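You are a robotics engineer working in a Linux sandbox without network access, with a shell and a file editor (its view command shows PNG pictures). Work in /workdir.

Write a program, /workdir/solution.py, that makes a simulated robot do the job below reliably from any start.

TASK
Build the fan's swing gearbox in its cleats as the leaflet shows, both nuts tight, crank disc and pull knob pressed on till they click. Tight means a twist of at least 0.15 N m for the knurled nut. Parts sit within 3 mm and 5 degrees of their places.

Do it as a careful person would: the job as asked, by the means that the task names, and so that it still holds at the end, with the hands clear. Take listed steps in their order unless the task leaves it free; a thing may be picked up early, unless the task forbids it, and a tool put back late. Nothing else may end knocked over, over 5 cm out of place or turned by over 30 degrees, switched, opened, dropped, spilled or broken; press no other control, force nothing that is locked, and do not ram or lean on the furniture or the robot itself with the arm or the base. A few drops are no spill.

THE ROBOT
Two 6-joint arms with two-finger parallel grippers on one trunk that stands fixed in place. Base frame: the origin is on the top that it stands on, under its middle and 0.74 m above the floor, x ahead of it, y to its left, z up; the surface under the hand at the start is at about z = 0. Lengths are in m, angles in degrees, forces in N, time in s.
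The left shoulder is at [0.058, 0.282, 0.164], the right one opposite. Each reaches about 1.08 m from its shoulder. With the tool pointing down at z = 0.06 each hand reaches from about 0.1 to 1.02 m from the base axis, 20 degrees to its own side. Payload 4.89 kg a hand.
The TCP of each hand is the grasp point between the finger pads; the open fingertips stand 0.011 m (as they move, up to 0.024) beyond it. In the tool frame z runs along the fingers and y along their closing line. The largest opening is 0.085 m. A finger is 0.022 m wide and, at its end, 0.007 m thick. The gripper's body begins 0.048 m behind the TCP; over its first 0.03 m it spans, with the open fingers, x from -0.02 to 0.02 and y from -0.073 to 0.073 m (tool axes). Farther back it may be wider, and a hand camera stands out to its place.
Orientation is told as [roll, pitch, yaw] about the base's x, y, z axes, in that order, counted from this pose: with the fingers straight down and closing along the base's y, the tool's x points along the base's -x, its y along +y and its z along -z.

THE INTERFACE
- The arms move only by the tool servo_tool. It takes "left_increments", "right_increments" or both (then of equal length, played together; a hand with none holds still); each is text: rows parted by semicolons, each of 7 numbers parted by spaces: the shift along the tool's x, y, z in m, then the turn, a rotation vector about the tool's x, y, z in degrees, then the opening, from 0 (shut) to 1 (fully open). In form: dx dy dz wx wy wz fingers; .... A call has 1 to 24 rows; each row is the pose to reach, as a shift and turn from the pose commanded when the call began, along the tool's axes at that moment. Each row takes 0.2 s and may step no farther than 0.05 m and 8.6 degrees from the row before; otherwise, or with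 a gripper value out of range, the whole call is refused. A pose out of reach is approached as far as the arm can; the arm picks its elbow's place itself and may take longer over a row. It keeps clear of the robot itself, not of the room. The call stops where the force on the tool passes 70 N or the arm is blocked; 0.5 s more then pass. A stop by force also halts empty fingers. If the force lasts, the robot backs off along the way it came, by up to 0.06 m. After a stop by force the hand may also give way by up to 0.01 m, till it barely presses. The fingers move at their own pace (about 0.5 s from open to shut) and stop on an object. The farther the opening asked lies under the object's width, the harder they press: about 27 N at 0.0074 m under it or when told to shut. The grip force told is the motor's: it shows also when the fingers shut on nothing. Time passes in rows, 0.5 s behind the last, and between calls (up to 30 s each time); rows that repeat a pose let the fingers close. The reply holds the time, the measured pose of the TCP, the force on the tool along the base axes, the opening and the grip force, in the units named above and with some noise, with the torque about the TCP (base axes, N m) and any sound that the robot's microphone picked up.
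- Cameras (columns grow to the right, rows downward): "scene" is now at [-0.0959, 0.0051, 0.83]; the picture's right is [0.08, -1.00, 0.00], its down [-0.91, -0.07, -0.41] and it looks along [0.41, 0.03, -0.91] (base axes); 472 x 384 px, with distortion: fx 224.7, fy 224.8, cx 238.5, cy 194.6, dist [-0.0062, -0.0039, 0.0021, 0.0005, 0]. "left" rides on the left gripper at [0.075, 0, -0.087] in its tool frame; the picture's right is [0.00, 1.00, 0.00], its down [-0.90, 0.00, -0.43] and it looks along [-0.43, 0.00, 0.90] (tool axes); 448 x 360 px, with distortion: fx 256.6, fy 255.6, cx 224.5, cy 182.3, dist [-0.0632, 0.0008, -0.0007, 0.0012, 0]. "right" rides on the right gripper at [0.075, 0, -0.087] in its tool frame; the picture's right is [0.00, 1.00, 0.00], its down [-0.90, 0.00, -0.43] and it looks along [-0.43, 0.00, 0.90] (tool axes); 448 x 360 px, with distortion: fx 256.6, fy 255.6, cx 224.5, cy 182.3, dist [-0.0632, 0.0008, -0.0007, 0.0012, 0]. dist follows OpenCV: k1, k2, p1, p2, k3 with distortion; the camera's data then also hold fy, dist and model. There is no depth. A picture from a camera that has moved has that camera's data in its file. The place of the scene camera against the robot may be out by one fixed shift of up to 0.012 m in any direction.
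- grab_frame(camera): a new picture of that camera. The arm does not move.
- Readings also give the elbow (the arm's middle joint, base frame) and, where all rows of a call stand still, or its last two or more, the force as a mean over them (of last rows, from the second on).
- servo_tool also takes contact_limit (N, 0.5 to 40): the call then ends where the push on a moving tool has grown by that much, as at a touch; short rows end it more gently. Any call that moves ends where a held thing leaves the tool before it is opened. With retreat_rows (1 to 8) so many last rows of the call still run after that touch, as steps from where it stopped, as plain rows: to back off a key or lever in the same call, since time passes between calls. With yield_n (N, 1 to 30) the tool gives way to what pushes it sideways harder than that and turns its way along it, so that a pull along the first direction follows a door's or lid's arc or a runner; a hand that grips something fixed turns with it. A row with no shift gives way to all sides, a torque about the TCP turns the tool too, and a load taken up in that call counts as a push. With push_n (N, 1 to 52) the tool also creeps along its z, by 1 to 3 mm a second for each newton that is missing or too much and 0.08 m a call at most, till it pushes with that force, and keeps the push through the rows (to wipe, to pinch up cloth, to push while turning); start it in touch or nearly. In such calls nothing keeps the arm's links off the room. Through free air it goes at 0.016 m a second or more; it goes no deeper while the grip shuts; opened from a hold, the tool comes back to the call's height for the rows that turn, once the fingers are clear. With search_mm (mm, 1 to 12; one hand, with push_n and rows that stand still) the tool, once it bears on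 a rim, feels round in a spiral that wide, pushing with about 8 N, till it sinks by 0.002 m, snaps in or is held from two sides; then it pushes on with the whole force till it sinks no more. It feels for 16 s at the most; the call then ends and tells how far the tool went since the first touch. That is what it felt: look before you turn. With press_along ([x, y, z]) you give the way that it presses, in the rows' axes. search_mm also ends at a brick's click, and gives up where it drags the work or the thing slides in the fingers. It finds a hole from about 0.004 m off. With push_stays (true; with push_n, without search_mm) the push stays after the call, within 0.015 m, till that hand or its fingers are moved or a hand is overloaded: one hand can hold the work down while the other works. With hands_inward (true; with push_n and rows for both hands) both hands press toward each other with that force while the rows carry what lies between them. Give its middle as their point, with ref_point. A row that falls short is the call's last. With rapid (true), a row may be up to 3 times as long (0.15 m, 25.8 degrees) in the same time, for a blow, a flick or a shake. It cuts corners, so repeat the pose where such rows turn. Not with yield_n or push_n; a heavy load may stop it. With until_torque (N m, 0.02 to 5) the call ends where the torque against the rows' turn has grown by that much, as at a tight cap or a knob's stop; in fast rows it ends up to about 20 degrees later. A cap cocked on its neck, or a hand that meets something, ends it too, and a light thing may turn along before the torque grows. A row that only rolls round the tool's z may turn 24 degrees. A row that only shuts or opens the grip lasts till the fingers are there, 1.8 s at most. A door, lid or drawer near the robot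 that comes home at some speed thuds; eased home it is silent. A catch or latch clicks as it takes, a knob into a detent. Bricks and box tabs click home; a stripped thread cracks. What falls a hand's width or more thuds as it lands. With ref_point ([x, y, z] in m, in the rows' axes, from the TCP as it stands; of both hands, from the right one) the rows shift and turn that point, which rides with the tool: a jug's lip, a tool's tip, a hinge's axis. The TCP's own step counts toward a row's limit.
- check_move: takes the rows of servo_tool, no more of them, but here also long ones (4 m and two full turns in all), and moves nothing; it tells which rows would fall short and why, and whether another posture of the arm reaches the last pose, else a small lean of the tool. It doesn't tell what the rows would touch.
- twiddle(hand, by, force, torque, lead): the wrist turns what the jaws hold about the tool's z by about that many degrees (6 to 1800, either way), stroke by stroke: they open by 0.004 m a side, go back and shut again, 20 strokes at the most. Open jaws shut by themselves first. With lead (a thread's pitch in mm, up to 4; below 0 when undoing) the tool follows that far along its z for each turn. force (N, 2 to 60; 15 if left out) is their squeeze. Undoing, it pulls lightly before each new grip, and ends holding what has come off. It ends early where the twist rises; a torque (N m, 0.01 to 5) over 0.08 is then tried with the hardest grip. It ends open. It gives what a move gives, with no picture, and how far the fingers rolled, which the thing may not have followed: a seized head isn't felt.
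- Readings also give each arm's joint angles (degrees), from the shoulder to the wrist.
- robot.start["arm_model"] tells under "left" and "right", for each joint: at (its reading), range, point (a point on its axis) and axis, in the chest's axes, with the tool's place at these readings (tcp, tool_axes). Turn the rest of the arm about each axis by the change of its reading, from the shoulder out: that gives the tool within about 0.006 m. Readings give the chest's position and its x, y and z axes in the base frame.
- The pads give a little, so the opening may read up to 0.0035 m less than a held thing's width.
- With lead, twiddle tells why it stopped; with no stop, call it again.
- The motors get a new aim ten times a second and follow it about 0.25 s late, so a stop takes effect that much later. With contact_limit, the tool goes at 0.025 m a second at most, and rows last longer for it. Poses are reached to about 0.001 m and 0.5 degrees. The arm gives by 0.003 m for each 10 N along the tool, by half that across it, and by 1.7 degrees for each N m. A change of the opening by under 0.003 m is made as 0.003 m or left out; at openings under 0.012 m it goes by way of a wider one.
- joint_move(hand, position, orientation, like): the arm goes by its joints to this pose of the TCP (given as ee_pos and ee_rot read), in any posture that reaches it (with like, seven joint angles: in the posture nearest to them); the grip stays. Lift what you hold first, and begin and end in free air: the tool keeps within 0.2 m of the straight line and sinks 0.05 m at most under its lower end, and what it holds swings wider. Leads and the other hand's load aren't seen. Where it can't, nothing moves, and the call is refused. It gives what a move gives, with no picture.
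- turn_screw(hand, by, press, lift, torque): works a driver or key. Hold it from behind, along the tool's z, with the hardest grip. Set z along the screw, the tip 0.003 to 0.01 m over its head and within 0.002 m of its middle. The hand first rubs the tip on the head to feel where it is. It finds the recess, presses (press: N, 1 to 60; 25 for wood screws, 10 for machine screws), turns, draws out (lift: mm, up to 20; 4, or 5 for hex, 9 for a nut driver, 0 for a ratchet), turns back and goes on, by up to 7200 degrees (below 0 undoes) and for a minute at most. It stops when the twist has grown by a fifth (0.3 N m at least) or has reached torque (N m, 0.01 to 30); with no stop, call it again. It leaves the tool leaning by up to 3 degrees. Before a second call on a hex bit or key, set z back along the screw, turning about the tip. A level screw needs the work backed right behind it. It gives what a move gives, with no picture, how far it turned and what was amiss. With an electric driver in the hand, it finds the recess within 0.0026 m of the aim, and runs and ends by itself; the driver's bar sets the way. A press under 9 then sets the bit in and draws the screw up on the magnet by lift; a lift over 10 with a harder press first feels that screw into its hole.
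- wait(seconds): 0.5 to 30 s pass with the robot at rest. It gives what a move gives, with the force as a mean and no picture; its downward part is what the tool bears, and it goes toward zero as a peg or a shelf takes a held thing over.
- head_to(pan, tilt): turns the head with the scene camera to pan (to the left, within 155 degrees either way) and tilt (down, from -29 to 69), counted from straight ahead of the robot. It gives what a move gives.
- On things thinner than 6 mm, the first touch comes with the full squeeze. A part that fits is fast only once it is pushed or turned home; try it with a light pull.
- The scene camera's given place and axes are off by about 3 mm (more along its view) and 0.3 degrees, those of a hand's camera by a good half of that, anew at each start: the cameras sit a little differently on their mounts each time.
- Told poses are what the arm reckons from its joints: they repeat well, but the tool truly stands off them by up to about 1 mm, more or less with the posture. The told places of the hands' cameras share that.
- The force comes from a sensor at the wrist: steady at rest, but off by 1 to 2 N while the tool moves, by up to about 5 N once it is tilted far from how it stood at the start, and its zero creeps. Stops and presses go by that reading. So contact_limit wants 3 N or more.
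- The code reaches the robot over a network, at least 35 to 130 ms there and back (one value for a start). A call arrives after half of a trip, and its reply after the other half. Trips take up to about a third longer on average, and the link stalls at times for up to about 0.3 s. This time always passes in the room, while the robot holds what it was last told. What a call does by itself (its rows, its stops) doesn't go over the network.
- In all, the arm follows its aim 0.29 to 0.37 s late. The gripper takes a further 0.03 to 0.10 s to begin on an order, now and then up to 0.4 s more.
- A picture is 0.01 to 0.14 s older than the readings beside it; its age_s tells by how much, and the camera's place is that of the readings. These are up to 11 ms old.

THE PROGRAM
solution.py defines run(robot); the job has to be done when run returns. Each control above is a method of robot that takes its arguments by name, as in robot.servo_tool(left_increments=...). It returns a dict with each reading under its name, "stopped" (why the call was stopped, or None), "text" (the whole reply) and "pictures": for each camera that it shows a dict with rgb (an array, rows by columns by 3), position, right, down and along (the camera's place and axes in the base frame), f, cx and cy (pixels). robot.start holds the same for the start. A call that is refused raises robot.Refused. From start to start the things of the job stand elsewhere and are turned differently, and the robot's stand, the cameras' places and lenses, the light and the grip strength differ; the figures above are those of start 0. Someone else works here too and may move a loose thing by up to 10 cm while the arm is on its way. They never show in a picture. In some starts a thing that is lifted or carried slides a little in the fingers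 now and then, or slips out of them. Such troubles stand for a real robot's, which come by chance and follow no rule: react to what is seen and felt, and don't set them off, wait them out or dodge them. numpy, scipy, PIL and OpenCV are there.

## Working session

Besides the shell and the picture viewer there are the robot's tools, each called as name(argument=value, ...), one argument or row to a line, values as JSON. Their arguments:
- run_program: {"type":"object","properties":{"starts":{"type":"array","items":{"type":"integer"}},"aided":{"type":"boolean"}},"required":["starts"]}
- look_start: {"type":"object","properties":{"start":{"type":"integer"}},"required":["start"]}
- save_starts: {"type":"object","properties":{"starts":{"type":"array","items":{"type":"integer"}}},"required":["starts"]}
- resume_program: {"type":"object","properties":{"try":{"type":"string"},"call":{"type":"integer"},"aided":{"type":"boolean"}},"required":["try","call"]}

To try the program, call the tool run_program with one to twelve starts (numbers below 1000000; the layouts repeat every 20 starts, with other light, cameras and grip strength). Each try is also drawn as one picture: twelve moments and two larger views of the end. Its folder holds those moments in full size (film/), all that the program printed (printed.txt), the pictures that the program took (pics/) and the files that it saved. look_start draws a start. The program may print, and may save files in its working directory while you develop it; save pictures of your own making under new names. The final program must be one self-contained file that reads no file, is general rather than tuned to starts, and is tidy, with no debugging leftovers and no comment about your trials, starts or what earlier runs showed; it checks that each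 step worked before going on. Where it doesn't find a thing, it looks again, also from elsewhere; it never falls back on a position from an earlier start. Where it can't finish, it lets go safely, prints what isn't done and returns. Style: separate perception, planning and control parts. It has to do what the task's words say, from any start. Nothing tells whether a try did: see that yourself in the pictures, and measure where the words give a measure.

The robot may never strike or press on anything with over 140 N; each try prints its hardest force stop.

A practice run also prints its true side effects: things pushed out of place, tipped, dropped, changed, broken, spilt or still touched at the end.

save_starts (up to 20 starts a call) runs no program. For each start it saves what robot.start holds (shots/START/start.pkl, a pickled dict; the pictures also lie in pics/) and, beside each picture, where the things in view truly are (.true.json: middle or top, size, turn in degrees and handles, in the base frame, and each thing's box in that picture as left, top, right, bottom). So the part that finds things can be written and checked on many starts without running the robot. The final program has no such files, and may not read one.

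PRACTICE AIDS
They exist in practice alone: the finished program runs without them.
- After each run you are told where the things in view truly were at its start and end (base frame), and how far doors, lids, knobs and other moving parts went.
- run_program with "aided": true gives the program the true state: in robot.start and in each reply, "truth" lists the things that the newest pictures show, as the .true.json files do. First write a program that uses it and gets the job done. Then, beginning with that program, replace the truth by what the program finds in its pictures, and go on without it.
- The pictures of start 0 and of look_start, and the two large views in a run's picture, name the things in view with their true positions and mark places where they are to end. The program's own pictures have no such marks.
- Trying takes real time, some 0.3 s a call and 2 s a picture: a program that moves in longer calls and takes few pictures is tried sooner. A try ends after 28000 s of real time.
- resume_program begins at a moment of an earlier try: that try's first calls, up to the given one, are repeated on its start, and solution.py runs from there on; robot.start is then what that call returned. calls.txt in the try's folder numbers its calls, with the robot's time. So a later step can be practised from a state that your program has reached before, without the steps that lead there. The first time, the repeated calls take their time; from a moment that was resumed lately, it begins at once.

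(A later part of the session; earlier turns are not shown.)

```bash
cd /workdir; wc -l dev/src/*.py; cat dev/src/1_geometry.py dev/src/2_models.py
```

```text
  259 dev/src/1_geometry.py
  134 dev/src/2_models.py
  338 dev/src/3_perception.py
  139 dev/src/4_planning.py
   99 dev/src/5_control.py
  347 dev/src/6_job.py
 1316 total
"""Builds the fan's swing gearbox in its cleats.

The hand cameras find the case and the loose parts by matching models of their shapes. Each part is taken, measured
in the fingers, lowered onto its seat by touch and checked before the next one is fetched.

Lengths are in mm, angles in degrees and forces in N; only the calls to the robot use metres.
"""
import itertools
from dataclasses import dataclass, field, replace
from functools import cached_property, lru_cache

import cv2
import numpy as np
from scipy.spatial.transform import Rotation


class Unfinished(Exception):
    """The job cannot go on; the message tells why."""


# ======================================================================================================================
# Geometry
# ======================================================================================================================

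UP = np.array([0.0, 0.0, 1.0])
FINGERS_DOWN = np.diag([-1.0, 1.0, -1.0])


def turn(x=0.0, y=0.0, z=0.0):
    """The matrix of a rotation vector."""
    return Rotation.from_rotvec([x, y, z], degrees=True).as_matrix()


def rotation_vector(matrix):
    return Rotation.from_matrix(matrix).as_rotvec(degrees=True)


def wrapped(angle, period=360.0):
    return (angle + period / 2) % period - period / 2


def heading(angle):
    return np.array([np.cos(np.radians(angle)), np.sin(np.radians(angle)), 0.0])


def unit(vectors):
    return vectors / np.maximum(np.linalg.norm(vectors, axis=-1, keepdims=True), 1e-9)


def lean_and_yaw(matrix):
    """Splits a rotation into a turn about z and, after it, a lean about a level axis."""
    axis = np.cross(UP, matrix[:, 2])
    lean = unit(axis + [1e-12, 0, 0]) * np.degrees(np.arctan2(np.linalg.norm(axis), matrix[2, 2]))
    upright = turn(*lean).T @ matrix
    return lean, np.degrees(np.arctan2(upright[1, 0], upright[0, 0]))


@dataclass(frozen=True, eq=False)
class Pose:
    R: np.ndarray
    p: np.ndarray

    def __matmul__(self, other):
        return Pose(self.R @ other.R, self(other.p))

    def __call__(self, points):
        return np.asarray(points) @ self.R.T + self.p

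    def inverse(self):
        return Pose(self.R.T, -self.R.T @ self.p)

    def shifted(self, offset):
        return Pose(self.R, self.p + offset)

    def at_height(self, z):
        return Pose(self.R, np.array([*self.p[:2], z]))

    @property
    def yaw(self):
        return lean_and_yaw(self.R)[1]

    @property
    def tilt(self):
        return np.degrees(np.arccos(np.clip(self.R[2, 2], -1, 1)))


def placed(x=0.0, y=0.0, z=0.0, yaw=0.0):
    return Pose(turn(z=yaw), np.array([x, y, z], float))


def tool_axes(yaw, lean=(0, 0, 0)):
    """The axes of a tool that points down, turned by yaw and then leant by a rotation vector."""
    return turn(*lean) @ turn(z=yaw) @ FINGERS_DOWN


def tool_yaw(pose):
    return lean_and_yaw(pose.R @ FINGERS_DOWN)[1]


def gap(a, b):
    """The level distance of two points."""
    return float(np.hypot(*(a[:2] - b[:2])))


def line_samples(a, b, spacing=1.5):
    """Points along a line, short of its ends, each with the line's direction."""
    a, b = np.asarray(a, float), np.asarray(b, float)
    count = max(1, int(np.linalg.norm(b - a) / spacing))
    return np.hstack([a + np.outer((np.arange(count) + 1) / (count + 1), b - a), np.tile(unit(b - a), (count, 1))])


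def circle_samples(centre, radius, spacing=1.5):
    angles = np.linspace(0, 2 * np.pi, max(12, int(2 * np.pi * radius / spacing)), endpoint=False)
    outward = np.column_stack([np.cos(angles), np.sin(angles), 0 * angles])
    return np.hstack([centre + radius * outward, np.cross(UP, outward)])


class Solid:
    """A convex outline drawn up from z0 to z1.

    `edges` names those that show in a picture: t(op), b(ottom), s(ides). A solid of no height is a mark on a face.
    """

    def __init__(self, outline, z0, z1, edges="tbs", radius=None):
        outline = np.asarray(outline, float)
        low, high = (np.column_stack([outline, np.full(len(outline), z)]) for z in (z0, z1))
        normals = np.vstack([unit(np.cross(np.roll(low, -1, 0) - low, UP)), UP, -UP])
        self.planes = np.column_stack([normals, np.sum(normals * np.vstack([low, high[0], low[0]]), axis=1)])
        self.corners = np.vstack([low, high])
        self.filled = z1 > z0
        self.barrel = (low.mean(0), high.mean(0), radius) if radius and "s" in edges else None
        rims = [rim for rim, letter in ((high, "t"), (low, "b")) if letter in edges]
        if radius:
            samples = [circle_samples(rim.mean(0), radius) for rim in rims]
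        else:
            samples = [line_samples(a, b) for rim in rims for a, b in zip(rim, np.roll(rim, -1, 0))]
            samples += [line_samples(a, b) for a, b in zip(low, high) if "s" in edges]
        self.edges = np.vstack([np.empty((0, 6)), *samples])

    def put(self, pose):
        """Moves the solid within its shape's frame."""
        normals = self.planes[:, :3] @ pose.R.T
        self.planes = np.column_stack([normals, self.planes[:, 3] + normals @ pose.p])
        self.corners = pose(self.corners)
        self.edges = np.hstack([pose(self.edges[:, :3]), self.edges[:, 3:] @ pose.R.T])
        if self.barrel:
            self.barrel = (pose(self.barrel[0]), pose(self.barrel[1]), self.barrel[2])
        return self

    def silhouette(self, eye):
        """Edge samples along the two lines where a round side turns away from the eye."""
        low, high, radius = self.barrel
        axis = unit(high - low)
        toward = eye - low - axis * (axis @ (eye - low))
        cos = min(1.0, radius / max(np.linalg.norm(toward), 1e-9))
        along, across = unit(toward) * cos, np.cross(axis, unit(toward)) * np.sqrt(1 - cos ** 2)
        return np.vstack([line_samples(low + radius * out, high + radius * out)
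                          for out in (along + across, along - across)])


def box(xs, ys, zs, edges="tbs"):
    (x0, x1), (y0, y1) = sorted(xs), sorted(ys)
    return Solid([(x0, y0), (x1, y0), (x1, y1), (x0, y1)], *sorted(zs), edges)


def cylinder(radius, zs, edges="tbs", at=(0, 0)):
    return Solid(circle_samples([*at, 0], radius, radius * np.pi / 8.1)[:, :2], *zs, edges, radius)


def hole(radius, z, at=(0, 0)):
    return cylinder(radius, (z, z), "t", at)


class Shape:
    """A union of convex solids."""

    def __init__(self, *solids):
        self.solids = [solid for solid in solids if solid.filled]
        self.edges = np.vstack([solid.edges for solid in solids])
        self.planes = np.vstack([solid.planes for solid in self.solids])
        self.firsts = np.cumsum([0] + [len(solid.planes) for solid in self.solids[:-1]])
        self.corners = np.vstack([solid.corners for solid in self.solids])
        self.centre = (self.corners.min(0) + self.corners.max(0)) / 2
        self.radius = np.linalg.norm(self.corners - self.centre, axis=1).max()

    def distance(self, points):
        """About how far each point lies outside the shape; below zero inside it."""
        beyond = points @ self.planes[:, :3].T - self.planes[:, 3]
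        return np.maximum.reduceat(beyond, self.firsts, axis=1).min(axis=1)

    def hides(self, eye, points, grown=-0.15):
        """Which points the shape hides from the eye."""
        beyond = points @ self.planes[:, :3].T - self.planes[:, 3] - grown
        rate = (eye - points) @ self.planes[:, :3].T
        crossing = -beyond / np.where(np.abs(rate) < 1e-9, 1e-9, rate)
        enter = np.maximum.reduceat(np.where(rate <= -1e-9, crossing, 0.0), self.firsts, axis=1)
        leave = np.minimum.reduceat(np.where(rate > -1e-9, crossing, 1.0), self.firsts, axis=1)
        return (leave > enter).any(axis=1)

    def outline(self, eye):
        """The edge samples that the eye sees."""
        samples = np.vstack([self.edges] + [solid.silhouette(eye) for solid in self.solids if solid.barrel])
        return samples[~self.hides(eye, samples[:, :3])]

    def layer(self, nearest, farthest, count):
        """Evenly strewn points that lie between two distances outside the shape."""
        low, high = self.corners.min(0) - max(farthest, 0), self.corners.max(0) + max(farthest, 0)
        points = low + (high - low) * (np.outer(np.arange(1, 20000), [0.81917251, 0.67104361, 0.54970048]) % 1)
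        distance = self.distance(points)
        return points[(distance >= nearest) & (distance <= farthest)][:count]

    @cached_property
    def core(self):
        return self.layer(-np.inf, -1.2, 50)

    @cached_property
    def shell(self):
        return self.layer(2.5, 5.0, 200)

    @cached_property
    def skin(self):
        return np.vstack([self.corners, self.edges[:, :3], self.layer(-0.5, 0.0, int(12 * self.radius))])


@dataclass(eq=False)
class Body:
    shape: Shape
    pose: Pose

    @property
    def centre(self):
        return self.pose(self.shape.centre)

    @property
    def top(self):
        return self.pose(self.shape.corners)[:, 2].max()

    @property
    def bottom(self):
        return self.pose(self.shape.corners)[:, 2].min()

    def distance(self, points):
        return self.shape.distance(self.pose.inverse()(points))

    def surroundings(self):
        """Points close beside the body, neither over nor under it."""
        points = self.pose(self.shape.shell)
        below = np.column_stack([points[:, :2], np.full(len(points), self.bottom - 5)])
        return points[~self.hides(self.centre + 1e5 * UP, below, 2.0) & (points[:, 2] > self.bottom)][:60]

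    def hides(self, eye, points, grown=-0.15):
        rays = unit(points - eye)
        near = np.linalg.norm(np.cross(rays, self.centre - eye), axis=1) < self.shape.radius + max(grown, 0)
        if near.any():
            local = self.pose.inverse()
            near[near] = self.shape.hides(local(eye), local(points[near]), grown)
        return near


# ======================================================================================================================
# Models of the kit and of the gripper
#
# The case's frame lies under its middle on the board, x from the worm's end to the crank's. A part's frame lies under
# its middle, with the axes that it has when it is fitted.
# ======================================================================================================================

BOTH = (-1, 1)
WORM_X, SPINDLE_X, GEAR_X, STUD_X, SADDLE_Y, PIN_X = -31.5, -10.0, 18.0, 55.0, 19.0, 7.5
BOARD_X, BOARD_Y = (-300.0, 300.0), (-75.0, 245.0)

CLEATS = Shape(*[box((-48.1, 48.1), (s * 29.6, s * 41.6), (0, 8.6), "ts") for s in BOTH],
               *[box((s * 64.8, s * 76.7), (-21.75, 21.75), (0, 8.6), "ts") for s in BOTH])
CASE = Shape(
    Solid([(64, -24), (64, 24), (59, 29), (-59, 29), (-64, 24), (-64, -24), (-59, -29), (59, -29)], 0, 3.8, "t"),
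    *[box((-47.1, 47.1), (s * 26.5, s * 29), (3.8, 11.8), "t") for s in BOTH],
    *[box((s * 44.6, s * 47.1), (-26.5, 26.5), (3.8, 11.8), "t") for s in BOTH],
    *[cylinder(6.5, (3.8, 39), at=(s * STUD_X, 0)) for s in BOTH],
    *[cylinder(2.5, (39, 51), "s", (s * STUD_X, 0)) for s in BOTH],
    *[box((WORM_X - 10.9, WORM_X + 10.9), (s * 14.6, s * 23.4), (3.8, 17), "bs") for s in BOTH],
    *[box((WORM_X + t * 3.4, WORM_X + t * 10.9), (s * 14.6, s * 23.4), (17, 23), "t") for s in BOTH for t in BOTH],
    *[cylinder(1.5, (23, 29.5), "s", (WORM_X + t * PIN_X, s * SADDLE_Y)) for s in BOTH for t in BOTH],
    cylinder(5.5, (3.8, 5), "t", (SPINDLE_X, 0)), cylinder(2, (5, 13), "s", (SPINDLE_X, 0)),
    cylinder(7.3, (3.8, 6), "t", (GEAR_X, 0)), cylinder(2.5, (6, 22), "s", (GEAR_X, 0)))
CRADLE = Shape(*[box((t * 3.9, t * 13.9), (s * 18, s * 26), (0, 16.2), "ts") for s in BOTH for t in BOTH],
               *[box((-4, 4), (s * 18, s * 26), (0, 12.3), "") for s in BOTH])

WORM_AXIS = Pose(turn(x=-90), np.array([0, 0, 6.4]))
WORM = Shape(cylinder(2.8, (-36, 36)).put(WORM_AXIS), cylinder(6.4, (-13, 13), "s").put(WORM_AXIS))
BLOCK = Shape(box((-11.5, 11.5), (-5, 5), (0, 11), "ts"), *[hole(2.4, 11, (s * PIN_X, 0)) for s in BOTH])
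GEAR = Shape(cylinder(21.5, (0, 6), "t"), cylinder(7, (6, 32.6)), cylinder(4, (32.6, 44.5), "ts"))
SPINDLE = Shape(cylinder(6.6, (0, 10.4), "ts"), cylinder(3, (10.4, 50.5), "s"), cylinder(2.6, (50.5, 51), "t"))
WHEEL = Shape(cylinder(14, (0, 9.3), "ts"), cylinder(8, (9.3, 15)), hole(3.05, 15))
RING = Shape(cylinder(10, (0, 8)), hole(3.05, 8))
COVER = Shape(
    Solid([(64.1, -9.1), (64.1, 9.1), (47.1, 29.1), (-47.1, 29.1), (-64.1, 9.1), (-64.1, -9.1), (-47.1, -29.1),
           (47.1, -29.1)], 27, 29.8, "t"),
    box((-47, 47), (-29, 29), (0, 27), "bs"),
    *[hole(radius, 29.8, (x, 0)) for x, radius in ((-STUD_X, 2.8), (STUD_X, 2.8), (SPINDLE_X, 3.3), (GEAR_X, 4.35))],
    Solid([(WORM_X, -22.7), (WORM_X + 5.2, -11.8), (WORM_X - 5.2, -11.8)], 29.8, 29.8, "t"))
NUT = Shape(cylinder(11, (4, 13)), cylinder(6, (0, 4), ""), hole(2.65, 13))
DISC = Shape(cylinder(15, (9.5, 13.8)), cylinder(7.2, (0, 9.5), "bs"), cylinder(2.4, (13.8, 22), "ts", (10.6, 0)))
KNOB = Shape(cylinder(9.45, (22, 30)), cylinder(6.2, (0, 22), "bs"))


# Colours against the board's blue, in logarithms: red over green, yellow over blue, and the range of brightness.
# Polished metal may also glare white.
BLUE = (80, 105, 135)
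GLARE = (0.16, 0.26, 0.6, 2.0)
WOOD = ((0.30, 0.57, -0.7, 0.9),)
GREY = ((0.16, 0.25, -0.8, 0.7),)
STEEL = ((0.14, 0.22, -0.8, 2.0),)
BRONZE = ((0.40, 0.72, -0.8, 1.0), GLARE)
BRASS = ((0.28, 0.74, -0.6, 1.3), GLARE)
CREAM = ((0.19, 0.35, -0.2, 2.0),)
WHITE = ((0.18, 0.31, -0.1, 2.0),)
ORANGE = ((0.60, 1.30, -0.7, 0.7),)
RED = ((1.10, 0.80, -0.9, 0.5),)
BLACK = ((0.16, 0.23, -2.0, -0.2), (0.18, 0.24, -0.2, 0.4))


@dataclass(frozen=True, eq=False)
class Part:
    """A kind of part: how it looks, how it is held and how it goes on."""
    name: str
    shape: Shape
    colour: tuple
    width: float            # between the pads
    tip: float              # of the fingertips over its foot when it is held
    lead: float             # over its seat where it first meets what guides it
    proud: float = 0.0      # over its seat where it rests before it is fastened
    fastening: str = ""     # "thread" or "snap"
    across: float = None    # the direction in which the fingers must close, if it matters
    period: float = 0.0     # the turn that leaves it the same; none for a round part
    lookalike: float = 0.0  # the turn that leaves its outline much the same
    bulk: tuple = ()        # width and tip of a coarser hold for moving it about, where that is another


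WORM_SHAFT = Part("worm shaft", WORM, STEEL, 72, 1.5, 6, across=90, period=180, lookalike=180)
BEARING_BLOCK = Part("bearing block", BLOCK, BRONZE, 22.7, 3, 6.5, across=0, period=180, lookalike=180)
CRANK_GEAR = Part("large crank gear", GEAR, CREAM, 14, 18, 16)
PINION_SPINDLE = Part("pinion spindle", SPINDLE, STEEL, 6, 34, 8)
WORM_WHEEL = Part("worm wheel", WHEEL, ORANGE, 16, 10.5, 41, bulk=(28, 2))
CLUTCH_RING = Part("clutch ring", RING, RED, 19.8, 1.8, 26)
GEARBOX_COVER = Part("cover", COVER, CREAM, 58, 14, 27, across=90, period=360, lookalike=180)
KNURLED_NUT = Part("knurled nut", NUT, BRASS, 22.7, 4, 9, 5.0, "thread")
CRANK_DISC = Part("crank disc", DISC, BLACK, 29.4, 7, 9, 1.3, "snap", period=360, lookalike=15)
PULL_KNOB = Part("pull knob", KNOB, WHITE, 18.9, 20, 10, 1.3, "snap")


@dataclass(frozen=True, eq=False)
class Step:
    part: Part
    seat: Pose


LEAFLET = [
    Step(WORM_SHAFT, placed(WORM_X, 0, 13.6)),
    Step(BEARING_BLOCK, placed(WORM_X, SADDLE_Y, 23)),
    Step(BEARING_BLOCK, placed(WORM_X, -SADDLE_Y, 23)),
    Step(CRANK_GEAR, placed(GEAR_X, 0, 6)),
    Step(PINION_SPINDLE, placed(SPINDLE_X, 0, 5)),
    Step(WORM_WHEEL, placed(SPINDLE_X, 0, 15)),
    Step(CLUTCH_RING, placed(SPINDLE_X, 0, 30)),
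    Step(GEARBOX_COVER, placed(0, 0, 12)),
    Step(KNURLED_NUT, placed(STUD_X, 0, 42)),
    Step(KNURLED_NUT, placed(-STUD_X, 0, 42)),
    Step(CRANK_DISC, placed(GEAR_X, 0, 42)),
    Step(PULL_KNOB, placed(SPINDLE_X, 0, 46)),
]
FULLY_OPEN = 85.0


def fingertip(opening):
    """How far the fingertips stand beyond the TCP; they come forward as they close."""
    return np.sqrt(57.15 ** 2 - (opening / 2 - 5.5) ** 2) - 33.0


def gripper(opening):
    """The gripper in its tool frame, a little larger than it is: fingers, links and body."""
    tip, inner = fingertip(opening), opening / 2
    fingers = [box((-11, 11), (s * inner, s * (inner + thick)), (tip - length, tip - back), "")
               for s in BOTH for thick, back, length in ((7.5, 0, 38), (14, 4, 38))]
    links = [box((-18, 18), (s * inner, s * (inner + 30)), (tip - 60, tip - 34), "") for s in BOTH]
    links += [box((-20, 20), (s * max(inner - 18, min(inner, 6)), s * 73), (-60, tip - 46), "") for s in BOTH]
    return Shape(*fingers, *links, box((-24, 24), (-73, 73), (-78, -48), ""))


@lru_cache(maxsize=None)
def hand(opening):
    """The gripper with its camera and the wrist behind it."""
    return Shape(*gripper(opening).solids, box((20, 100), (-30, 30), (-115, -68), ""), cylinder(48, (-220, -78), ""))
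```

```bash
cd /workdir; cat dev/src/3_perception.py
```

```text
# ======================================================================================================================
# Perception
# ======================================================================================================================

class Camera:
    """A hand camera: its lens, and its mount on the tool, as told and as calibrated."""

    def __init__(self, picture, tool):
        self.focal = np.array([picture["f"], picture.get("fy", picture["f"])])
        self.centre = np.array([picture["cx"], picture["cy"]])
        self.distortion = np.array(picture.get("dist", np.zeros(5)), float)
        self.told = self.mount = tool.inverse() @ Pose(self.axes(picture), np.array(picture["position"]) * 1000)

    @staticmethod
    def axes(picture):
        told = np.column_stack([picture[axis] for axis in ("right", "down", "along")])
        return Rotation.from_matrix(told).as_matrix()

    def pixels(self, points):
        """Where points of the camera's frame show; those far out of sight come to lie off the picture."""
        x, y = (np.clip(points[..., k] / np.maximum(points[..., 2], 1e-3), -1.3, 1.3) for k in (0, 1))
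        k1, k2, p1, p2, k3 = self.distortion
        r2 = x * x + y * y
        radial = 1 + r2 * (k1 + r2 * (k2 + r2 * k3))
        bent = [x * radial + 2 * p1 * x * y + p2 * (r2 + 2 * x * x), y * radial + p1 * (r2 + 2 * y * y) + 2 * p2 * x * y]
        return np.stack(bent, axis=-1) * self.focal + self.centre


def sample(image, pixels, interpolation=cv2.INTER_LINEAR):
    """The image's values at a two-way table of pixels; zero off the picture."""
    return cv2.remap(image, pixels.astype(np.float32), None, interpolation)


class View:
    """One picture of a hand camera, with its colours told against the blue that it shows at the board's spots."""

    def __init__(self, picture, camera, tcp, opening, board):
        self.camera = camera
        self.tool = Pose(camera.axes(picture) @ camera.told.R.T, tcp)
        self.fingers = Body(gripper(opening), self.tool)
        self.clear = np.ones(picture["rgb"].shape[:2], np.float32)
        for solid in self.fingers.shape.solids:
            corners = camera.pixels(camera.mount.inverse()(solid.corners))
            cv2.fillConvexPoly(self.clear, cv2.convexHull(np.round(corners).astype(np.int32)), 0)
        self.clear[[0, 1, -2, -1]] = self.clear[:, [0, 1, -2, -1]] = 0

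        rgb = np.asarray(picture["rgb"], np.float32)
        self.shades = np.sqrt(cv2.GaussianBlur(rgb, (0, 0), 0.5) + 10)
        logs = np.log(cv2.GaussianBlur(rgb, (0, 0), 0.8) + 8)
        pixels = self.pixels(board)[None]
        tones = sample(logs, pixels)[sample(self.clear, pixels) > 0.99]
        tones = tones[tones[:, 2] > tones[:, 0] + 0.15]
        red, green, blue = np.moveaxis(logs - (np.median(tones, axis=0) if len(tones) > 20 else np.log(BLUE)), -1, 0)
        self.colours = np.dstack([(red + green + blue) / 3, red - green, (red + green) / 2 - blue]).astype(np.float32)
        self.not_board = np.clip(self.colours[..., 1:] @ np.float32([4.2, 7.1]) - 1.15, 0, 1)
        self._likeness = {}

    @property
    def pose(self):
        return self.tool @ self.camera.mount

    def pixels(self, points):
        return self.camera.pixels(self.pose.inverse()(points))

    def likeness(self, colour):
        """For each pixel, from 0 to 1, how much it looks like a colour. Its later tones count less."""
        if colour not in self._likeness:
            bright, red, yellow = np.moveaxis(self.colours, -1, 0)
            tones = [np.exp(-0.5 * (((red - r) / (0.04 + 0.13 * r)) ** 2 + ((yellow - y) / (0.06 + 0.15 * y)) ** 2
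                                    + ((bright - np.clip(bright, dark, light)) / 0.15) ** 2)) * (0.6 if k else 1)
                     for k, (r, y, dark, light) in enumerate(colour)]
            alike = np.max(tones, axis=0) * self.not_board
            if colour is STEEL:  # It mirrors the board, so that little but its streaks sets it off.
                streaks = cv2.GaussianBlur(np.abs(bright - cv2.medianBlur(cv2.medianBlur(bright, 5), 5)), (0, 0), 1.2)
                alike = np.maximum(alike, np.clip(streaks * 25 - 0.3, 0, 0.8) * (yellow < 0.35))
            self._likeness[colour] = (alike * self.clear).astype(np.float32)
        return self._likeness[colour]


def colour_share(views, colour, points):
    """For each row of points, how well they show the colour in the views that see them."""
    pixels = [view.pixels(points) for view in views]
    seen = sum(sample(view.clear, at) for view, at in zip(views, pixels))
    alike = sum(sample(view.likeness(colour), at) for view, at in zip(views, pixels))
    return (alike / np.maximum(seen, min(len(views), 1.5))).mean(axis=1)


def bare_share(views, points):
    """For each row of points, the share that lies in free air: some view sees the board through them."""
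    return np.max([sample((1 - view.not_board) * view.clear, view.pixels(points)) for view in views], axis=0).mean(axis=1)


def search(views, shape, colour, spots, rests, taken=(), count=3):
    """The likeliest poses of a shape: filled with its colour, bare around, and in no other body's place.

    Each of the rests, which are poses at the origin, is tried at each of the spots.
    """
    found = []
    for rest in rests:
        inside, around = rest(shape.core), Body(shape, rest).surroundings()
        best = spots[np.argsort(-colour_share(views, colour, spots[:, None] + inside[:10]))[:300]]
        scores = colour_share(views, colour, best[:, None] + inside) + bare_share(views, best[:, None] + around) - 1
        found += [(score, rest.shifted(spot)) for score, spot in zip(scores, best) if score > -0.1]
    poses = []
    for _, pose in sorted(found, key=lambda entry: -entry[0]):
        if len(poses) < count and all(gap(pose(shape.centre), other(shape.centre)) > 8 for other in poses) \
                and all(np.mean(body.distance(pose(shape.core)) < 0) < 0.15 for body in taken):
            poses.append(pose)
    return poses


def seen_edges(view, body, others):
    """The body's edge samples that a view sees: points, pixels, the way across the edge, and each one's worth."""
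    eye = view.pose.p
    outline = body.shape.outline(body.pose.inverse()(eye))
    points = body.pose(outline[:, :3])
    pixels = view.pixels(points)
    along = view.pixels(points + outline[:, 3:] @ body.pose.R.T) - pixels
    seen = sample(view.clear, pixels[None])[0] > 0.99
    for other in others:
        if other is not body and seen.any():
            seen[seen] = ~other.hides(eye, points[seen])
    worth = np.minimum(np.linalg.norm(along[seen], axis=1), 1.0)
    return points[seen], pixels[seen], unit(along[seen])[:, ::-1] * [-1, 1], worth


def clarity(slope):
    return np.clip((slope - 0.25) / 0.6, 0, 1)


def nearest_edges(view, pixels, across, reach):
    """Looks across from each pixel for the picture's edge: how far off it lies, and how clear it is."""
    if not len(pixels):
        return np.empty(0), np.empty(0)
    steps = np.arange(-reach - 0.75, reach + 0.76, 0.25)
    lines = pixels[:, None] + steps[:, None] * across[:, None]
    along = across[:, None, ::-1] * [1, -1]
    profile = np.mean([sample(view.shades, lines + side * along, cv2.INTER_CUBIC) for side in (-0.8, 0, 0.8)], axis=0)
    slope, steps = np.linalg.norm(profile[:, 4:] - profile[:, :-4], axis=2), steps[3:-3]
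    before, at, after = slope[:, :-2], slope[:, 1:-1], slope[:, 2:]
    merit = ((at >= before) & (at > after)) * np.sqrt(at) * np.exp(-0.5 * (steps / (0.6 * reach)) ** 2)
    row, peak = np.arange(len(pixels)), merit.argmax(axis=1)
    before, at, after = before[row, peak], at[row, peak], after[row, peak]
    offset = steps[peak] + 0.125 * np.clip((before - after) / np.minimum(before - 2 * at + after, -1e-6), -1, 1)
    return offset, clarity(at) * (merit.max(axis=1) > 0)


def edge_support(views, body, others=()):
    """The share of the body's visible edges that the pictures bear out."""
    borne = total = 0.0
    for view in views:
        _, pixels, across, worth = seen_edges(view, body, others)
        offset, clear = nearest_edges(view, pixels, across, 2.0)
        borne += np.sum(worth * clear * np.exp(-0.5 * (offset / 0.6) ** 2))
        total += worth.sum()
    return borne / max(total, 20)


def slide(views, body, shifts, others=()):
    """Shifts the body by that one of the shifts which lays most of its edges on the pictures' edges."""
    merit = np.zeros(len(shifts))
    for view in views:
        points, _, across, worth = seen_edges(view, body, others)
        if len(points):
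            pixels = view.pixels(shifts[:, None] + points)
            slope, cross = (np.linalg.norm(sample(view.shades, pixels + way) - sample(view.shades, pixels - way), axis=2)
                            for way in (across * 0.7, across[:, ::-1] * [0.7, -0.7]))
            merit += (np.tanh(np.maximum(slope - cross, 0) / 1.5) * sample(view.clear, pixels)) @ worth
    body.pose = body.pose.shifted(shifts[merit.argmax()])
    return body


def fit(views, bodies, spread, others=(), reaches=(3, 2, 1.5, 1.5), frame=None, mount_spread=np.zeros(6)):
    """Moves the bodies, as one, till their edges lie on the pictures' edges.

    `spread` tells how far they may be off, in three shifts and three turns of the frame (the base's axes at the first
    body, unless given). With `mount_spread` the camera's mount is calibrated along with them.
    """
    frame = frame or placed(*bodies[0].pose.p)
    starts, camera = [body.pose for body in bodies], views[0].camera
    spreads = np.concatenate([spread, mount_spread])
    mounted = camera.told.inverse() @ camera.mount
    change = np.concatenate([np.zeros(6), mounted.p, rotation_vector(mounted.R)])
    for reach in reaches:
        rows, offsets, trust = [], [], []
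        for view, body in itertools.product(views, bodies):
            points, pixels, across, worth = seen_edges(view, body, [*bodies, *others])
            offset, clear = nearest_edges(view, pixels, across, reach)
            pull = np.column_stack([np.sum((view.pixels(points + d) - view.pixels(points - d)) * across, axis=1)
                                    for d in np.eye(3) / 2])
            rows.append(np.hstack([sign * block @ pivot.R for sign, pivot in ((1, frame), (-1, view.pose))
                                   for block in (pull, np.radians(np.cross(points - pivot.p, pull)))]))
            offsets.append(offset)
            trust.append(2 * worth * clear)
        rows, offsets, trust = np.vstack(rows) * spreads, np.concatenate(offsets), np.concatenate(trust)
        step, so_far = np.zeros(12), change / np.where(spreads > 0, spreads, np.inf)
        for scale in (reach, reach / 2, reach / 4, reach / 5):
            weighted = rows.T * trust / (1 + ((offsets - rows @ step) / scale) ** 2)
            step = np.linalg.solve(weighted @ rows + np.eye(12), weighted @ offsets - so_far)
        change += step * spreads
        for body, start in zip(bodies, starts):
            body.pose = frame @ Pose(turn(*change[3:6]), change[:3]) @ frame.inverse() @ start
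        if np.any(mount_spread):
            camera.mount = camera.told @ Pose(turn(*change[9:]), change[6:9])


def grid(frame, xs, ys, spacing):
    """Spots in a rectangle of a frame's x-y plane."""
    return frame([(x, y, 0.0) for x in np.arange(xs[0], xs[1] + 1e-6, spacing)
                  for y in np.arange(ys[0], ys[1] + 1e-6, spacing)])


def find_case(views):
    """The rough pose of the case, by its four cleats, or None."""
    spots = grid(placed(z=20), (80, 750), (-550, 550), 5)
    found = []
    for pose in search(views, CLEATS, WOOD, spots, [placed(yaw=yaw) for yaw in range(0, 180, 6)]):
        cleats = Body(CLEATS, pose)
        fit(views, [cleats], (9, 9, 5, 0, 0, 5), reaches=(5, 4, 3, 2, 1.5))
        found.append((edge_support(views, cleats), cleats.pose))
    support, pose = max(found, key=lambda entry: entry[0], default=(0, None))
    return pose if support > 0.35 else None


def calibrate(views, rough, board_height=None):
    """Calibrates a hand camera on the empty case in its cleats, and gives their pose."""
    start = rough if board_height is None else rough.at_height(board_height)
    spread, mount_spread = (9, 9, 9 if board_height is None else 0, 0, 0, 5), (2, 2, 3, 0.3, 0.3, 0.3)
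    cleats = Body(CLEATS, start)
    fit(views, [cleats], spread, reaches=(8, 6, 4, 3), mount_spread=mount_spread)
    case = max((Body(CASE, cleats.pose @ placed(yaw=yaw)) for yaw in (0, 180)),
               key=lambda body: edge_support(views, body, [cleats]))
    fit(views, [case, cleats], spread, mount_spread=mount_spread)
    if edge_support(views, case, [cleats]) < 0.4:
        raise Unfinished("the case does not show clearly")
    return case.pose


def recognise(views, shape, colour, poses, others, period=0.0, lookalike=0.0):
    """Of the rough poses, the body that the pictures bear out best, or None."""
    found = []
    for pose in poses:
        body = slide(views, Body(shape, pose), grid(placed(), (-6, 6), (-6, 6), 1), others)
        spread = (3, 3, 0.1, 0, 0, 10 if period else 0)
        fit(views, [body], spread, others)
        if period > lookalike:
            body = max((Body(shape, body.pose @ placed(yaw=yaw)) for yaw in np.arange(0, period, lookalike)),
                       key=lambda turned: edge_support(views, turned, others))
            fit(views, [body], spread, others)
        edges = edge_support(views, body, others)
        filled = colour_share(views, colour, body.pose(shape.core)[None])[0]
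        bare = bare_share(views, body.surroundings()[None])[0]
        if edges > 0.36 and filled > 0.35 and bare > 0.5:
            found.append((edges + 0.3 * (filled + bare), body))
    return max(found, key=lambda entry: entry[0], default=(0, None))[1]


def find(views, shape, colour, spots, others, period=0.0, lookalike=0.0):
    """A thing that stands at one of the spots, or None."""
    rests = [placed(yaw=yaw) for yaw in np.arange(0, max(lookalike, 1), 15 if shape.radius < 25 else 7.5)]
    return recognise(views, shape, colour, search(views, shape, colour, spots, rests, others), others, period, lookalike)


def measure_hold(view, part, hold):
    """Where the part sits in the tool's frame, starting from where it should; and how well the picture bears it out."""
    pads = view.tool @ placed(*hold([0, 0, part.tip + 4]))
    body = Body(part.shape, view.tool @ hold)
    fit([view], [body], (1.0, 0.2, 0.4, 2, 3, 0.3 if part.across is None else 1), frame=pads)
    return view.tool.inverse() @ body.pose, edge_support([view], body)


class Bench:
    """What is known to stand on the board, in the base frame as the working arm reckons it."""

    def __init__(self, pose):
        self.cleats, self.case, self.cradle = Body(CLEATS, pose), Body(CASE, pose), None
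        self.loose, self.fitted = {}, {}

    def bodies(self, without=None):
        known = [self.cleats, self.case, self.cradle, *self.loose.values(), *self.fitted.values()]
        return [body for body in known if body is not None and body is not without]

    @property
    def level(self):
        return self.cleats.pose.p[2]

    def spots(self, spacing, margin=0.0):
        return grid(self.cleats.pose, *(np.add(span, (margin, -margin)) for span in (BOARD_X, BOARD_Y)), spacing)

    def seat(self, step):
        return self.case.pose @ step.seat

    def shift_to(self, pose):
        """Moves all that is known along with the cleats."""
        motion = pose @ self.cleats.pose.inverse()
        for body in self.bodies():
            body.pose = motion @ body.pose

    def confirm(self, views, step):
        """Measures a loose part anew where it was last seen. It is forgotten if it is not there."""
        part, known = step.part, self.loose.pop(step, None)
        body = known and recognise(views, part.shape, part.colour, [known.pose], self.bodies(), part.period, part.period)
        if body:
            self.loose[step] = body
        return body

    def discover(self, views):
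        """Searches the pictures for all that is missing."""
        spots = self.spots(3)
        self.cradle = self.cradle or find(views, CRADLE, WOOD, spots, self.bodies(), 180, 180)
        missing = [step for step in LEAFLET if step not in self.loose and step not in self.fitted]
        for step in sorted(missing, key=lambda step: -step.part.shape.radius):
            part, body = step.part, None
            if part is WORM_SHAFT and self.cradle:
                body = recognise(views, WORM, STEEL, [self.cradle.pose.shifted(8.8 * UP)], self.bodies(), 180, 180)
            body = body or find(views, part.shape, part.colour, spots, self.bodies(), part.period, part.lookalike)
            if body:
                self.loose[step] = body

    def follow_case(self, views):
        """Measures the case anew, since it has some play in its cleats."""
        cover = [body for body in self.fitted.values() if body.shape is COVER]
        fit(views, [self.case, *cover], (0.7, 0.7, 0, 0, 0, 0.7), self.bodies(), reaches=(2, 1.5, 1.5))
        for step, body in self.fitted.items():
            body.pose = self.seat(step)

    def misfit(self, views, step):
        """Measures a part on its seat: its body, its shift and its turn from there; None if it does not show there."""
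        part, seat = step.part, self.seat(step)
        others = self.bodies(without=self.fitted.get(step))
        body = slide(views, Body(part.shape, seat), np.outer(np.arange(0, part.lead + 2, 0.5), UP), others)
        fit(views, [body], (1, 1, 2, 2, 2, 5 if part.period else 0), others)
        if edge_support(views, body, others) < 0.3:
            return None
        off = seat.inverse() @ body.pose
        return body, float(np.linalg.norm(off.p)), float(np.linalg.norm(rotation_vector(off.R)))
```

```bash
cd /workdir; cat dev/src/4_planning.py dev/src/5_control.py
```

```text
# ======================================================================================================================
# Planning
# ======================================================================================================================

HEADROOM = 10.0       # kept over the tallest thing in travel
PICK_SPARE = 12.0     # by which the fingers are wider than a part when they go for it
RELEASE_SPARE = 5.0   # and when they let it go
MIN_CLEARANCE = 0.6
MAX_YAW = 140.0


def between(start, goal, step):
    """Tool poses up to the goal in steps that a row allows. The wrist never turns the back way round."""
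    (lean0, yaw0), (lean1, yaw1) = (lean_and_yaw(pose.R @ FINGERS_DOWN) for pose in (start, goal))
    angle = np.hypot(np.linalg.norm(lean1 - lean0), yaw1 - yaw0)
    count = max(1, int(np.ceil(max(np.linalg.norm(goal.p - start.p) / step, angle / 7.5) - 1e-6)))
    return [Pose(tool_axes(yaw0 + t * (yaw1 - yaw0), lean0 + t * (lean1 - lean0)), start.p + t * (goal.p - start.p))
            for t in np.arange(1, count + 1) / count]


def routes(start, goal, hanging, floor):
    """Ways up, across and down on which the hanging points stay over the floor: straight, then wider of the robot."""
    level = floor - min((hanging @ pose.R[2]).min() for pose in [start, *between(start, goal, np.inf)])
    first, last = (pose.at_height(max(pose.p[2], level)) for pose in (start, goal))
    yield [first, last, goal]
    across = between(first, last, 20)
    for wider in (60, 120):
        yield [first, across[len(across) // 2].shifted([wider, 0, 0]), last, goal]


def view_poses(target, yaw, distance, floor, leans):
    """Tool poses that point the fingers, and so the camera, at a target: for each lean, away from the robot."""
    for lean in leans:
        axes = tool_axes(yaw, (0, lean, 0))
        pose = Pose(axes, target - axes[:, 2] * distance)
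        too_low = floor - pose(hand(FULLY_OPEN).corners)[:, 2].min()
        yield pose.shifted(max(too_low, 0) * axes[:, 2] / axes[2, 2])


class Clutter:
    """The things near a place that the hand must keep off."""

    def __init__(self, bodies, place, level):
        points = np.vstack([body.pose(body.shape.skin) for body in bodies])
        self.points, self.level = points[np.linalg.norm(points[:, :2] - place[:2], axis=1) < 130], level

    def clearance(self, tool, *openings):
        """How far the hand stays off the things, up to 5 mm; below zero if it meets one, or the board."""
        if min(tool(hand(opening).corners)[:, 2].min() for opening in openings) < self.level + 0.5:
            return -1.0
        local = tool.inverse()(self.points)
        return min(hand(opening).distance(local).min(initial=5.0) for opening in openings)


@dataclass(frozen=True, eq=False)
class Grasp:
    """A way to take a part and put it somewhere: the tool's pose at the pick and the part's pose at the end."""
    pick: Pose
    hold: Pose
    goal: Pose
    width: float
    spare: float
    cost: float

    @property
    def put(self):
        return self.goal @ self.hold.inverse()


def holding_poses(part, body, width, tip, lean=0.0, shifts=(0.0,)):
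    """Tool poses that hold an upright part, each with its cost. A lean is about the line on which the fingers close."""
    yaws = np.arange(-135, 136, 15.0) if part.across is None else \
        wrapped(body.pose.yaw + part.across + np.array([-90, 90]))
    for yaw, shift in itertools.product(yaws[np.abs(yaws) <= MAX_YAW], shifts):
        axes = tool_axes(yaw, heading(yaw + 90) * lean)
        corner = 11 * abs(np.sin(np.radians(lean)))
        tips = body.pose([0, 0, tip]) + heading(yaw) * shift
        tips[2] = max(tips[2], body.bottom + 1.2 + corner)
        yield Pose(axes, tips - axes[:, 2] * fingertip(width)), abs(yaw) / 90 + abs(shift) / 3 + abs(lean) / 10


def pick_options(part, body, clutter, width, poses):
    """Of the holding poses, those with room for the fingers: pose, spare opening and cost."""
    for pose, cost in poses:
        for spare, penalty in ((min(PICK_SPARE, FULLY_OPEN - width - 2), 0), (RELEASE_SPARE, 2)):
            room = clutter.clearance(pose, width, width + spare)
            if room >= MIN_CLEARANCE:
                yield pose, spare, cost + penalty + (5 - room) / 2
                break


def fitting_grasps(bench, step):
    """The upright grasps that have room both where the part is and on its seat, the best first."""
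    part, body, seat = step.part, bench.loose[step], bench.seat(step)
    at_pick, at_seat = (Clutter(bench.bodies(without=body), place, bench.level) for place in (body.pose.p, seat.p))
    poses = holding_poses(part, body, part.width, part.tip, shifts=(0, -3.5, 3.5))
    grasps, rooms = [], {}
    for pick, spare, cost in pick_options(part, body, at_pick, part.width, poses):
        hold = pick.inverse() @ body.pose
        for yaw in np.arange(0, 360, part.period) if part.period else np.arange(0, 360, 15) + body.pose.yaw - seat.yaw:
            grasp = Grasp(pick, hold, seat @ placed(yaw=yaw), part.width, spare, 0)
            key = put_yaw, _ = round(tool_yaw(grasp.put)), round(hold.p[0])
            if abs(put_yaw) <= MAX_YAW and key not in rooms:
                rooms[key] = at_seat.clearance(grasp.put, part.width, part.width + RELEASE_SPARE)
            if rooms.get(key, -1) >= MIN_CLEARANCE:
                swing = abs(put_yaw - tool_yaw(pick))
                grasps.append(replace(grasp, cost=cost + (5 - rooms[key]) + abs(put_yaw) / 180 + swing / 120))
    return sorted(grasps, key=lambda grasp: grasp.cost)


def free_spots(bench, near, radius, without=None):
    """Bare places on the board, well apart: those roomy enough for a part and the fingers, the nearest first."""
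    spots = bench.spots(20, margin=radius + 25)
    room = np.min([np.linalg.norm(spots[:, None, :2] - body.pose(body.shape.corners)[:, :2], axis=2).min(axis=1)
                   if body.shape.radius < 30 else body.distance(spots + 3 * UP) for body in bench.bodies(without)], axis=0)
    chosen = []
    for spot in sorted(spots[room > radius + 28], key=lambda spot: gap(spot, near)):
        if all(gap(spot, other) > 35 for other in chosen):
            chosen.append(spot)
    return chosen


def moving_grasps(bench, step, spot):
    """Grasps, leaning if need be, that set a part down upright at a spot, turned as on its seat; the best first."""
    part, body = step.part, bench.loose[step]
    width, tip = part.bulk or (part.width, part.tip)
    at_pick, at_spot = (Clutter(bench.bodies(without=body), place, bench.level) for place in (body.pose.p, spot))
    grasps = []
    for lean in (0, -15, 15, -25, 25):
        for pick, spare, cost in pick_options(part, body, at_pick, width, holding_poses(part, body, width, tip, lean)):
            wanted = wrapped(bench.seat(step).yaw - body.pose.yaw, part.period) if part.period else 0
            put_yaw = np.clip(tool_yaw(pick) + wanted, -MAX_YAW, MAX_YAW)
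            goal = placed(*spot, body.pose.yaw + put_yaw - tool_yaw(pick))
            grasp = Grasp(pick, pick.inverse() @ body.pose, goal, width, spare, cost)
            if at_spot.clearance(grasp.put, width, width + PICK_SPARE) >= MIN_CLEARANCE:
                grasps.append(grasp)
    return sorted(grasps, key=lambda grasp: grasp.cost)


# ======================================================================================================================
# Control
# ======================================================================================================================

MAX_ROWS = 24


def tool_pose(reply, side):
    axes = Rotation.from_euler("xyz", reply[f"{side}_ee_rot"], degrees=True).as_matrix() @ FINGERS_DOWN
    return Pose(axes, np.array(reply[f"{side}_ee_pos"], float) * 1000)


class Arm:
    """One arm with its camera. `aim` is the pose last commanded, `pose` the one last measured."""

    def __init__(self, robot, side):
        self.robot, self.side = robot, side
        self.sign = 1 if side == "left" else -1
        self.heard = ""
        self.read(robot.start)
        self.aim, self.opening = self.pose, min(self.width, FULLY_OPEN)
        self.camera = Camera(robot.start["pictures"][side], self.pose)

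    def read(self, reply):
        self.pose = tool_pose(reply, self.side)
        self.width = reply[f"{self.side}_gripper_width"] * 1000
        self.force = np.array(reply[f"{self.side}_force"], float)
        self.heard += "".join(line for line in reply["text"].splitlines() if line.startswith("heard"))
        return reply.get("stopped")

    def rows(self, poses):
        steps = [self.aim.inverse() @ pose for pose in poses]
        rows = [[*step.p / 1000, *rotation_vector(step.R), self.opening / FULLY_OPEN] for step in steps]
        return {f"{self.side}_increments": ";".join(" ".join(f"{value:.6f}" for value in row) for row in rows)}

    def reaches(self, *poses):
        """Whether the arm can go through these poses in straight lines."""
        corners = [pose for a, b in zip((self.aim, *poses), poses)
                   for pose in (between(a, b, 1e6)[len(between(a, b, 1e6)) // 2], b)]
        try:
            return "every row is in reach" in self.robot.check_move(**self.rows(corners))["text"]
        except self.robot.Refused:
            return False

    def play(self, poses, **options):
        """Plays the poses as rows and tells why the arm stopped, if it did."""
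        for first in range(0, len(poses), MAX_ROWS):
            start, goal = self.aim, poses[first:first + MAX_ROWS][-1]
            stopped = self.read(self.robot.servo_tool(**self.rows(poses[first:first + MAX_ROWS]), **options))
            self.aim = goal
            if stopped and "row's line" in stopped:
                way = unit(goal.p - start.p)
                self.aim = Pose(goal.R, start.p + way * (way @ (self.pose.p - start.p)))
            miss = self.aim.inverse() @ self.pose
            if np.linalg.norm(miss.p) > 4 or np.linalg.norm(rotation_vector(miss.R)) > 2:
                self.aim = self.pose
            if stopped:
                return stopped
        return None

    def move(self, *goals, step=40.0, rest=1, **options):
        poses = [pose for a, b in zip((self.aim, *goals), goals) for pose in between(a, b, step)]
        return self.play(poses + poses[-1:] * rest, **options)

    def set_fingers(self, opening):
        self.opening = float(np.clip(opening, 0, FULLY_OPEN))
        self.play([self.aim])

    def settle(self, goal, point=(0, 0, 0)):
        """Goes to the goal and trims the aim, in the steps that the motors take, till a point of the tool is right."""
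        if self.move(goal):
            return False
        for _ in range(4):
            twist = np.round(rotation_vector(goal.R @ self.pose.R.T) * 1.4) / 2
            shift = np.round((goal(point) - Pose(turn(*twist) @ self.pose.R, self.pose.p)(point)) * 0.85)
            if not twist.any() and not shift.any():
                break
            self.move(Pose(turn(*twist) @ self.aim.R, self.aim.p + shift))
        return True

    def descend(self, depth, limit, step=1.0):
        """Goes straight down and tells whether something stopped it with a push of `limit`."""
        return bool(self.move(self.aim.shifted(-depth * UP), step=step, contact_limit=limit))

    def rise(self, height, step=5.0):
        return self.move(self.aim.shifted(height * UP), step=step, rest=0)

    def twiddle(self, by, lead, torque):
        """Turns what is between the jaws. Gives how far they rolled and why they stopped; they end open."""
        reply = self.robot.twiddle(hand=self.side, by=by, force=15, torque=torque, lead=lead)
        stopped = self.read(reply)
        self.aim, self.opening = self.pose, min(self.width, FULLY_OPEN)
        return abs(float(reply.get("fingers rolled", 0))), stopped

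    def look(self, board):
        picture = self.robot.grab_frame(camera=self.side)["pictures"][self.side]
        return View(picture, self.camera, self.pose.p, self.width, board)
```

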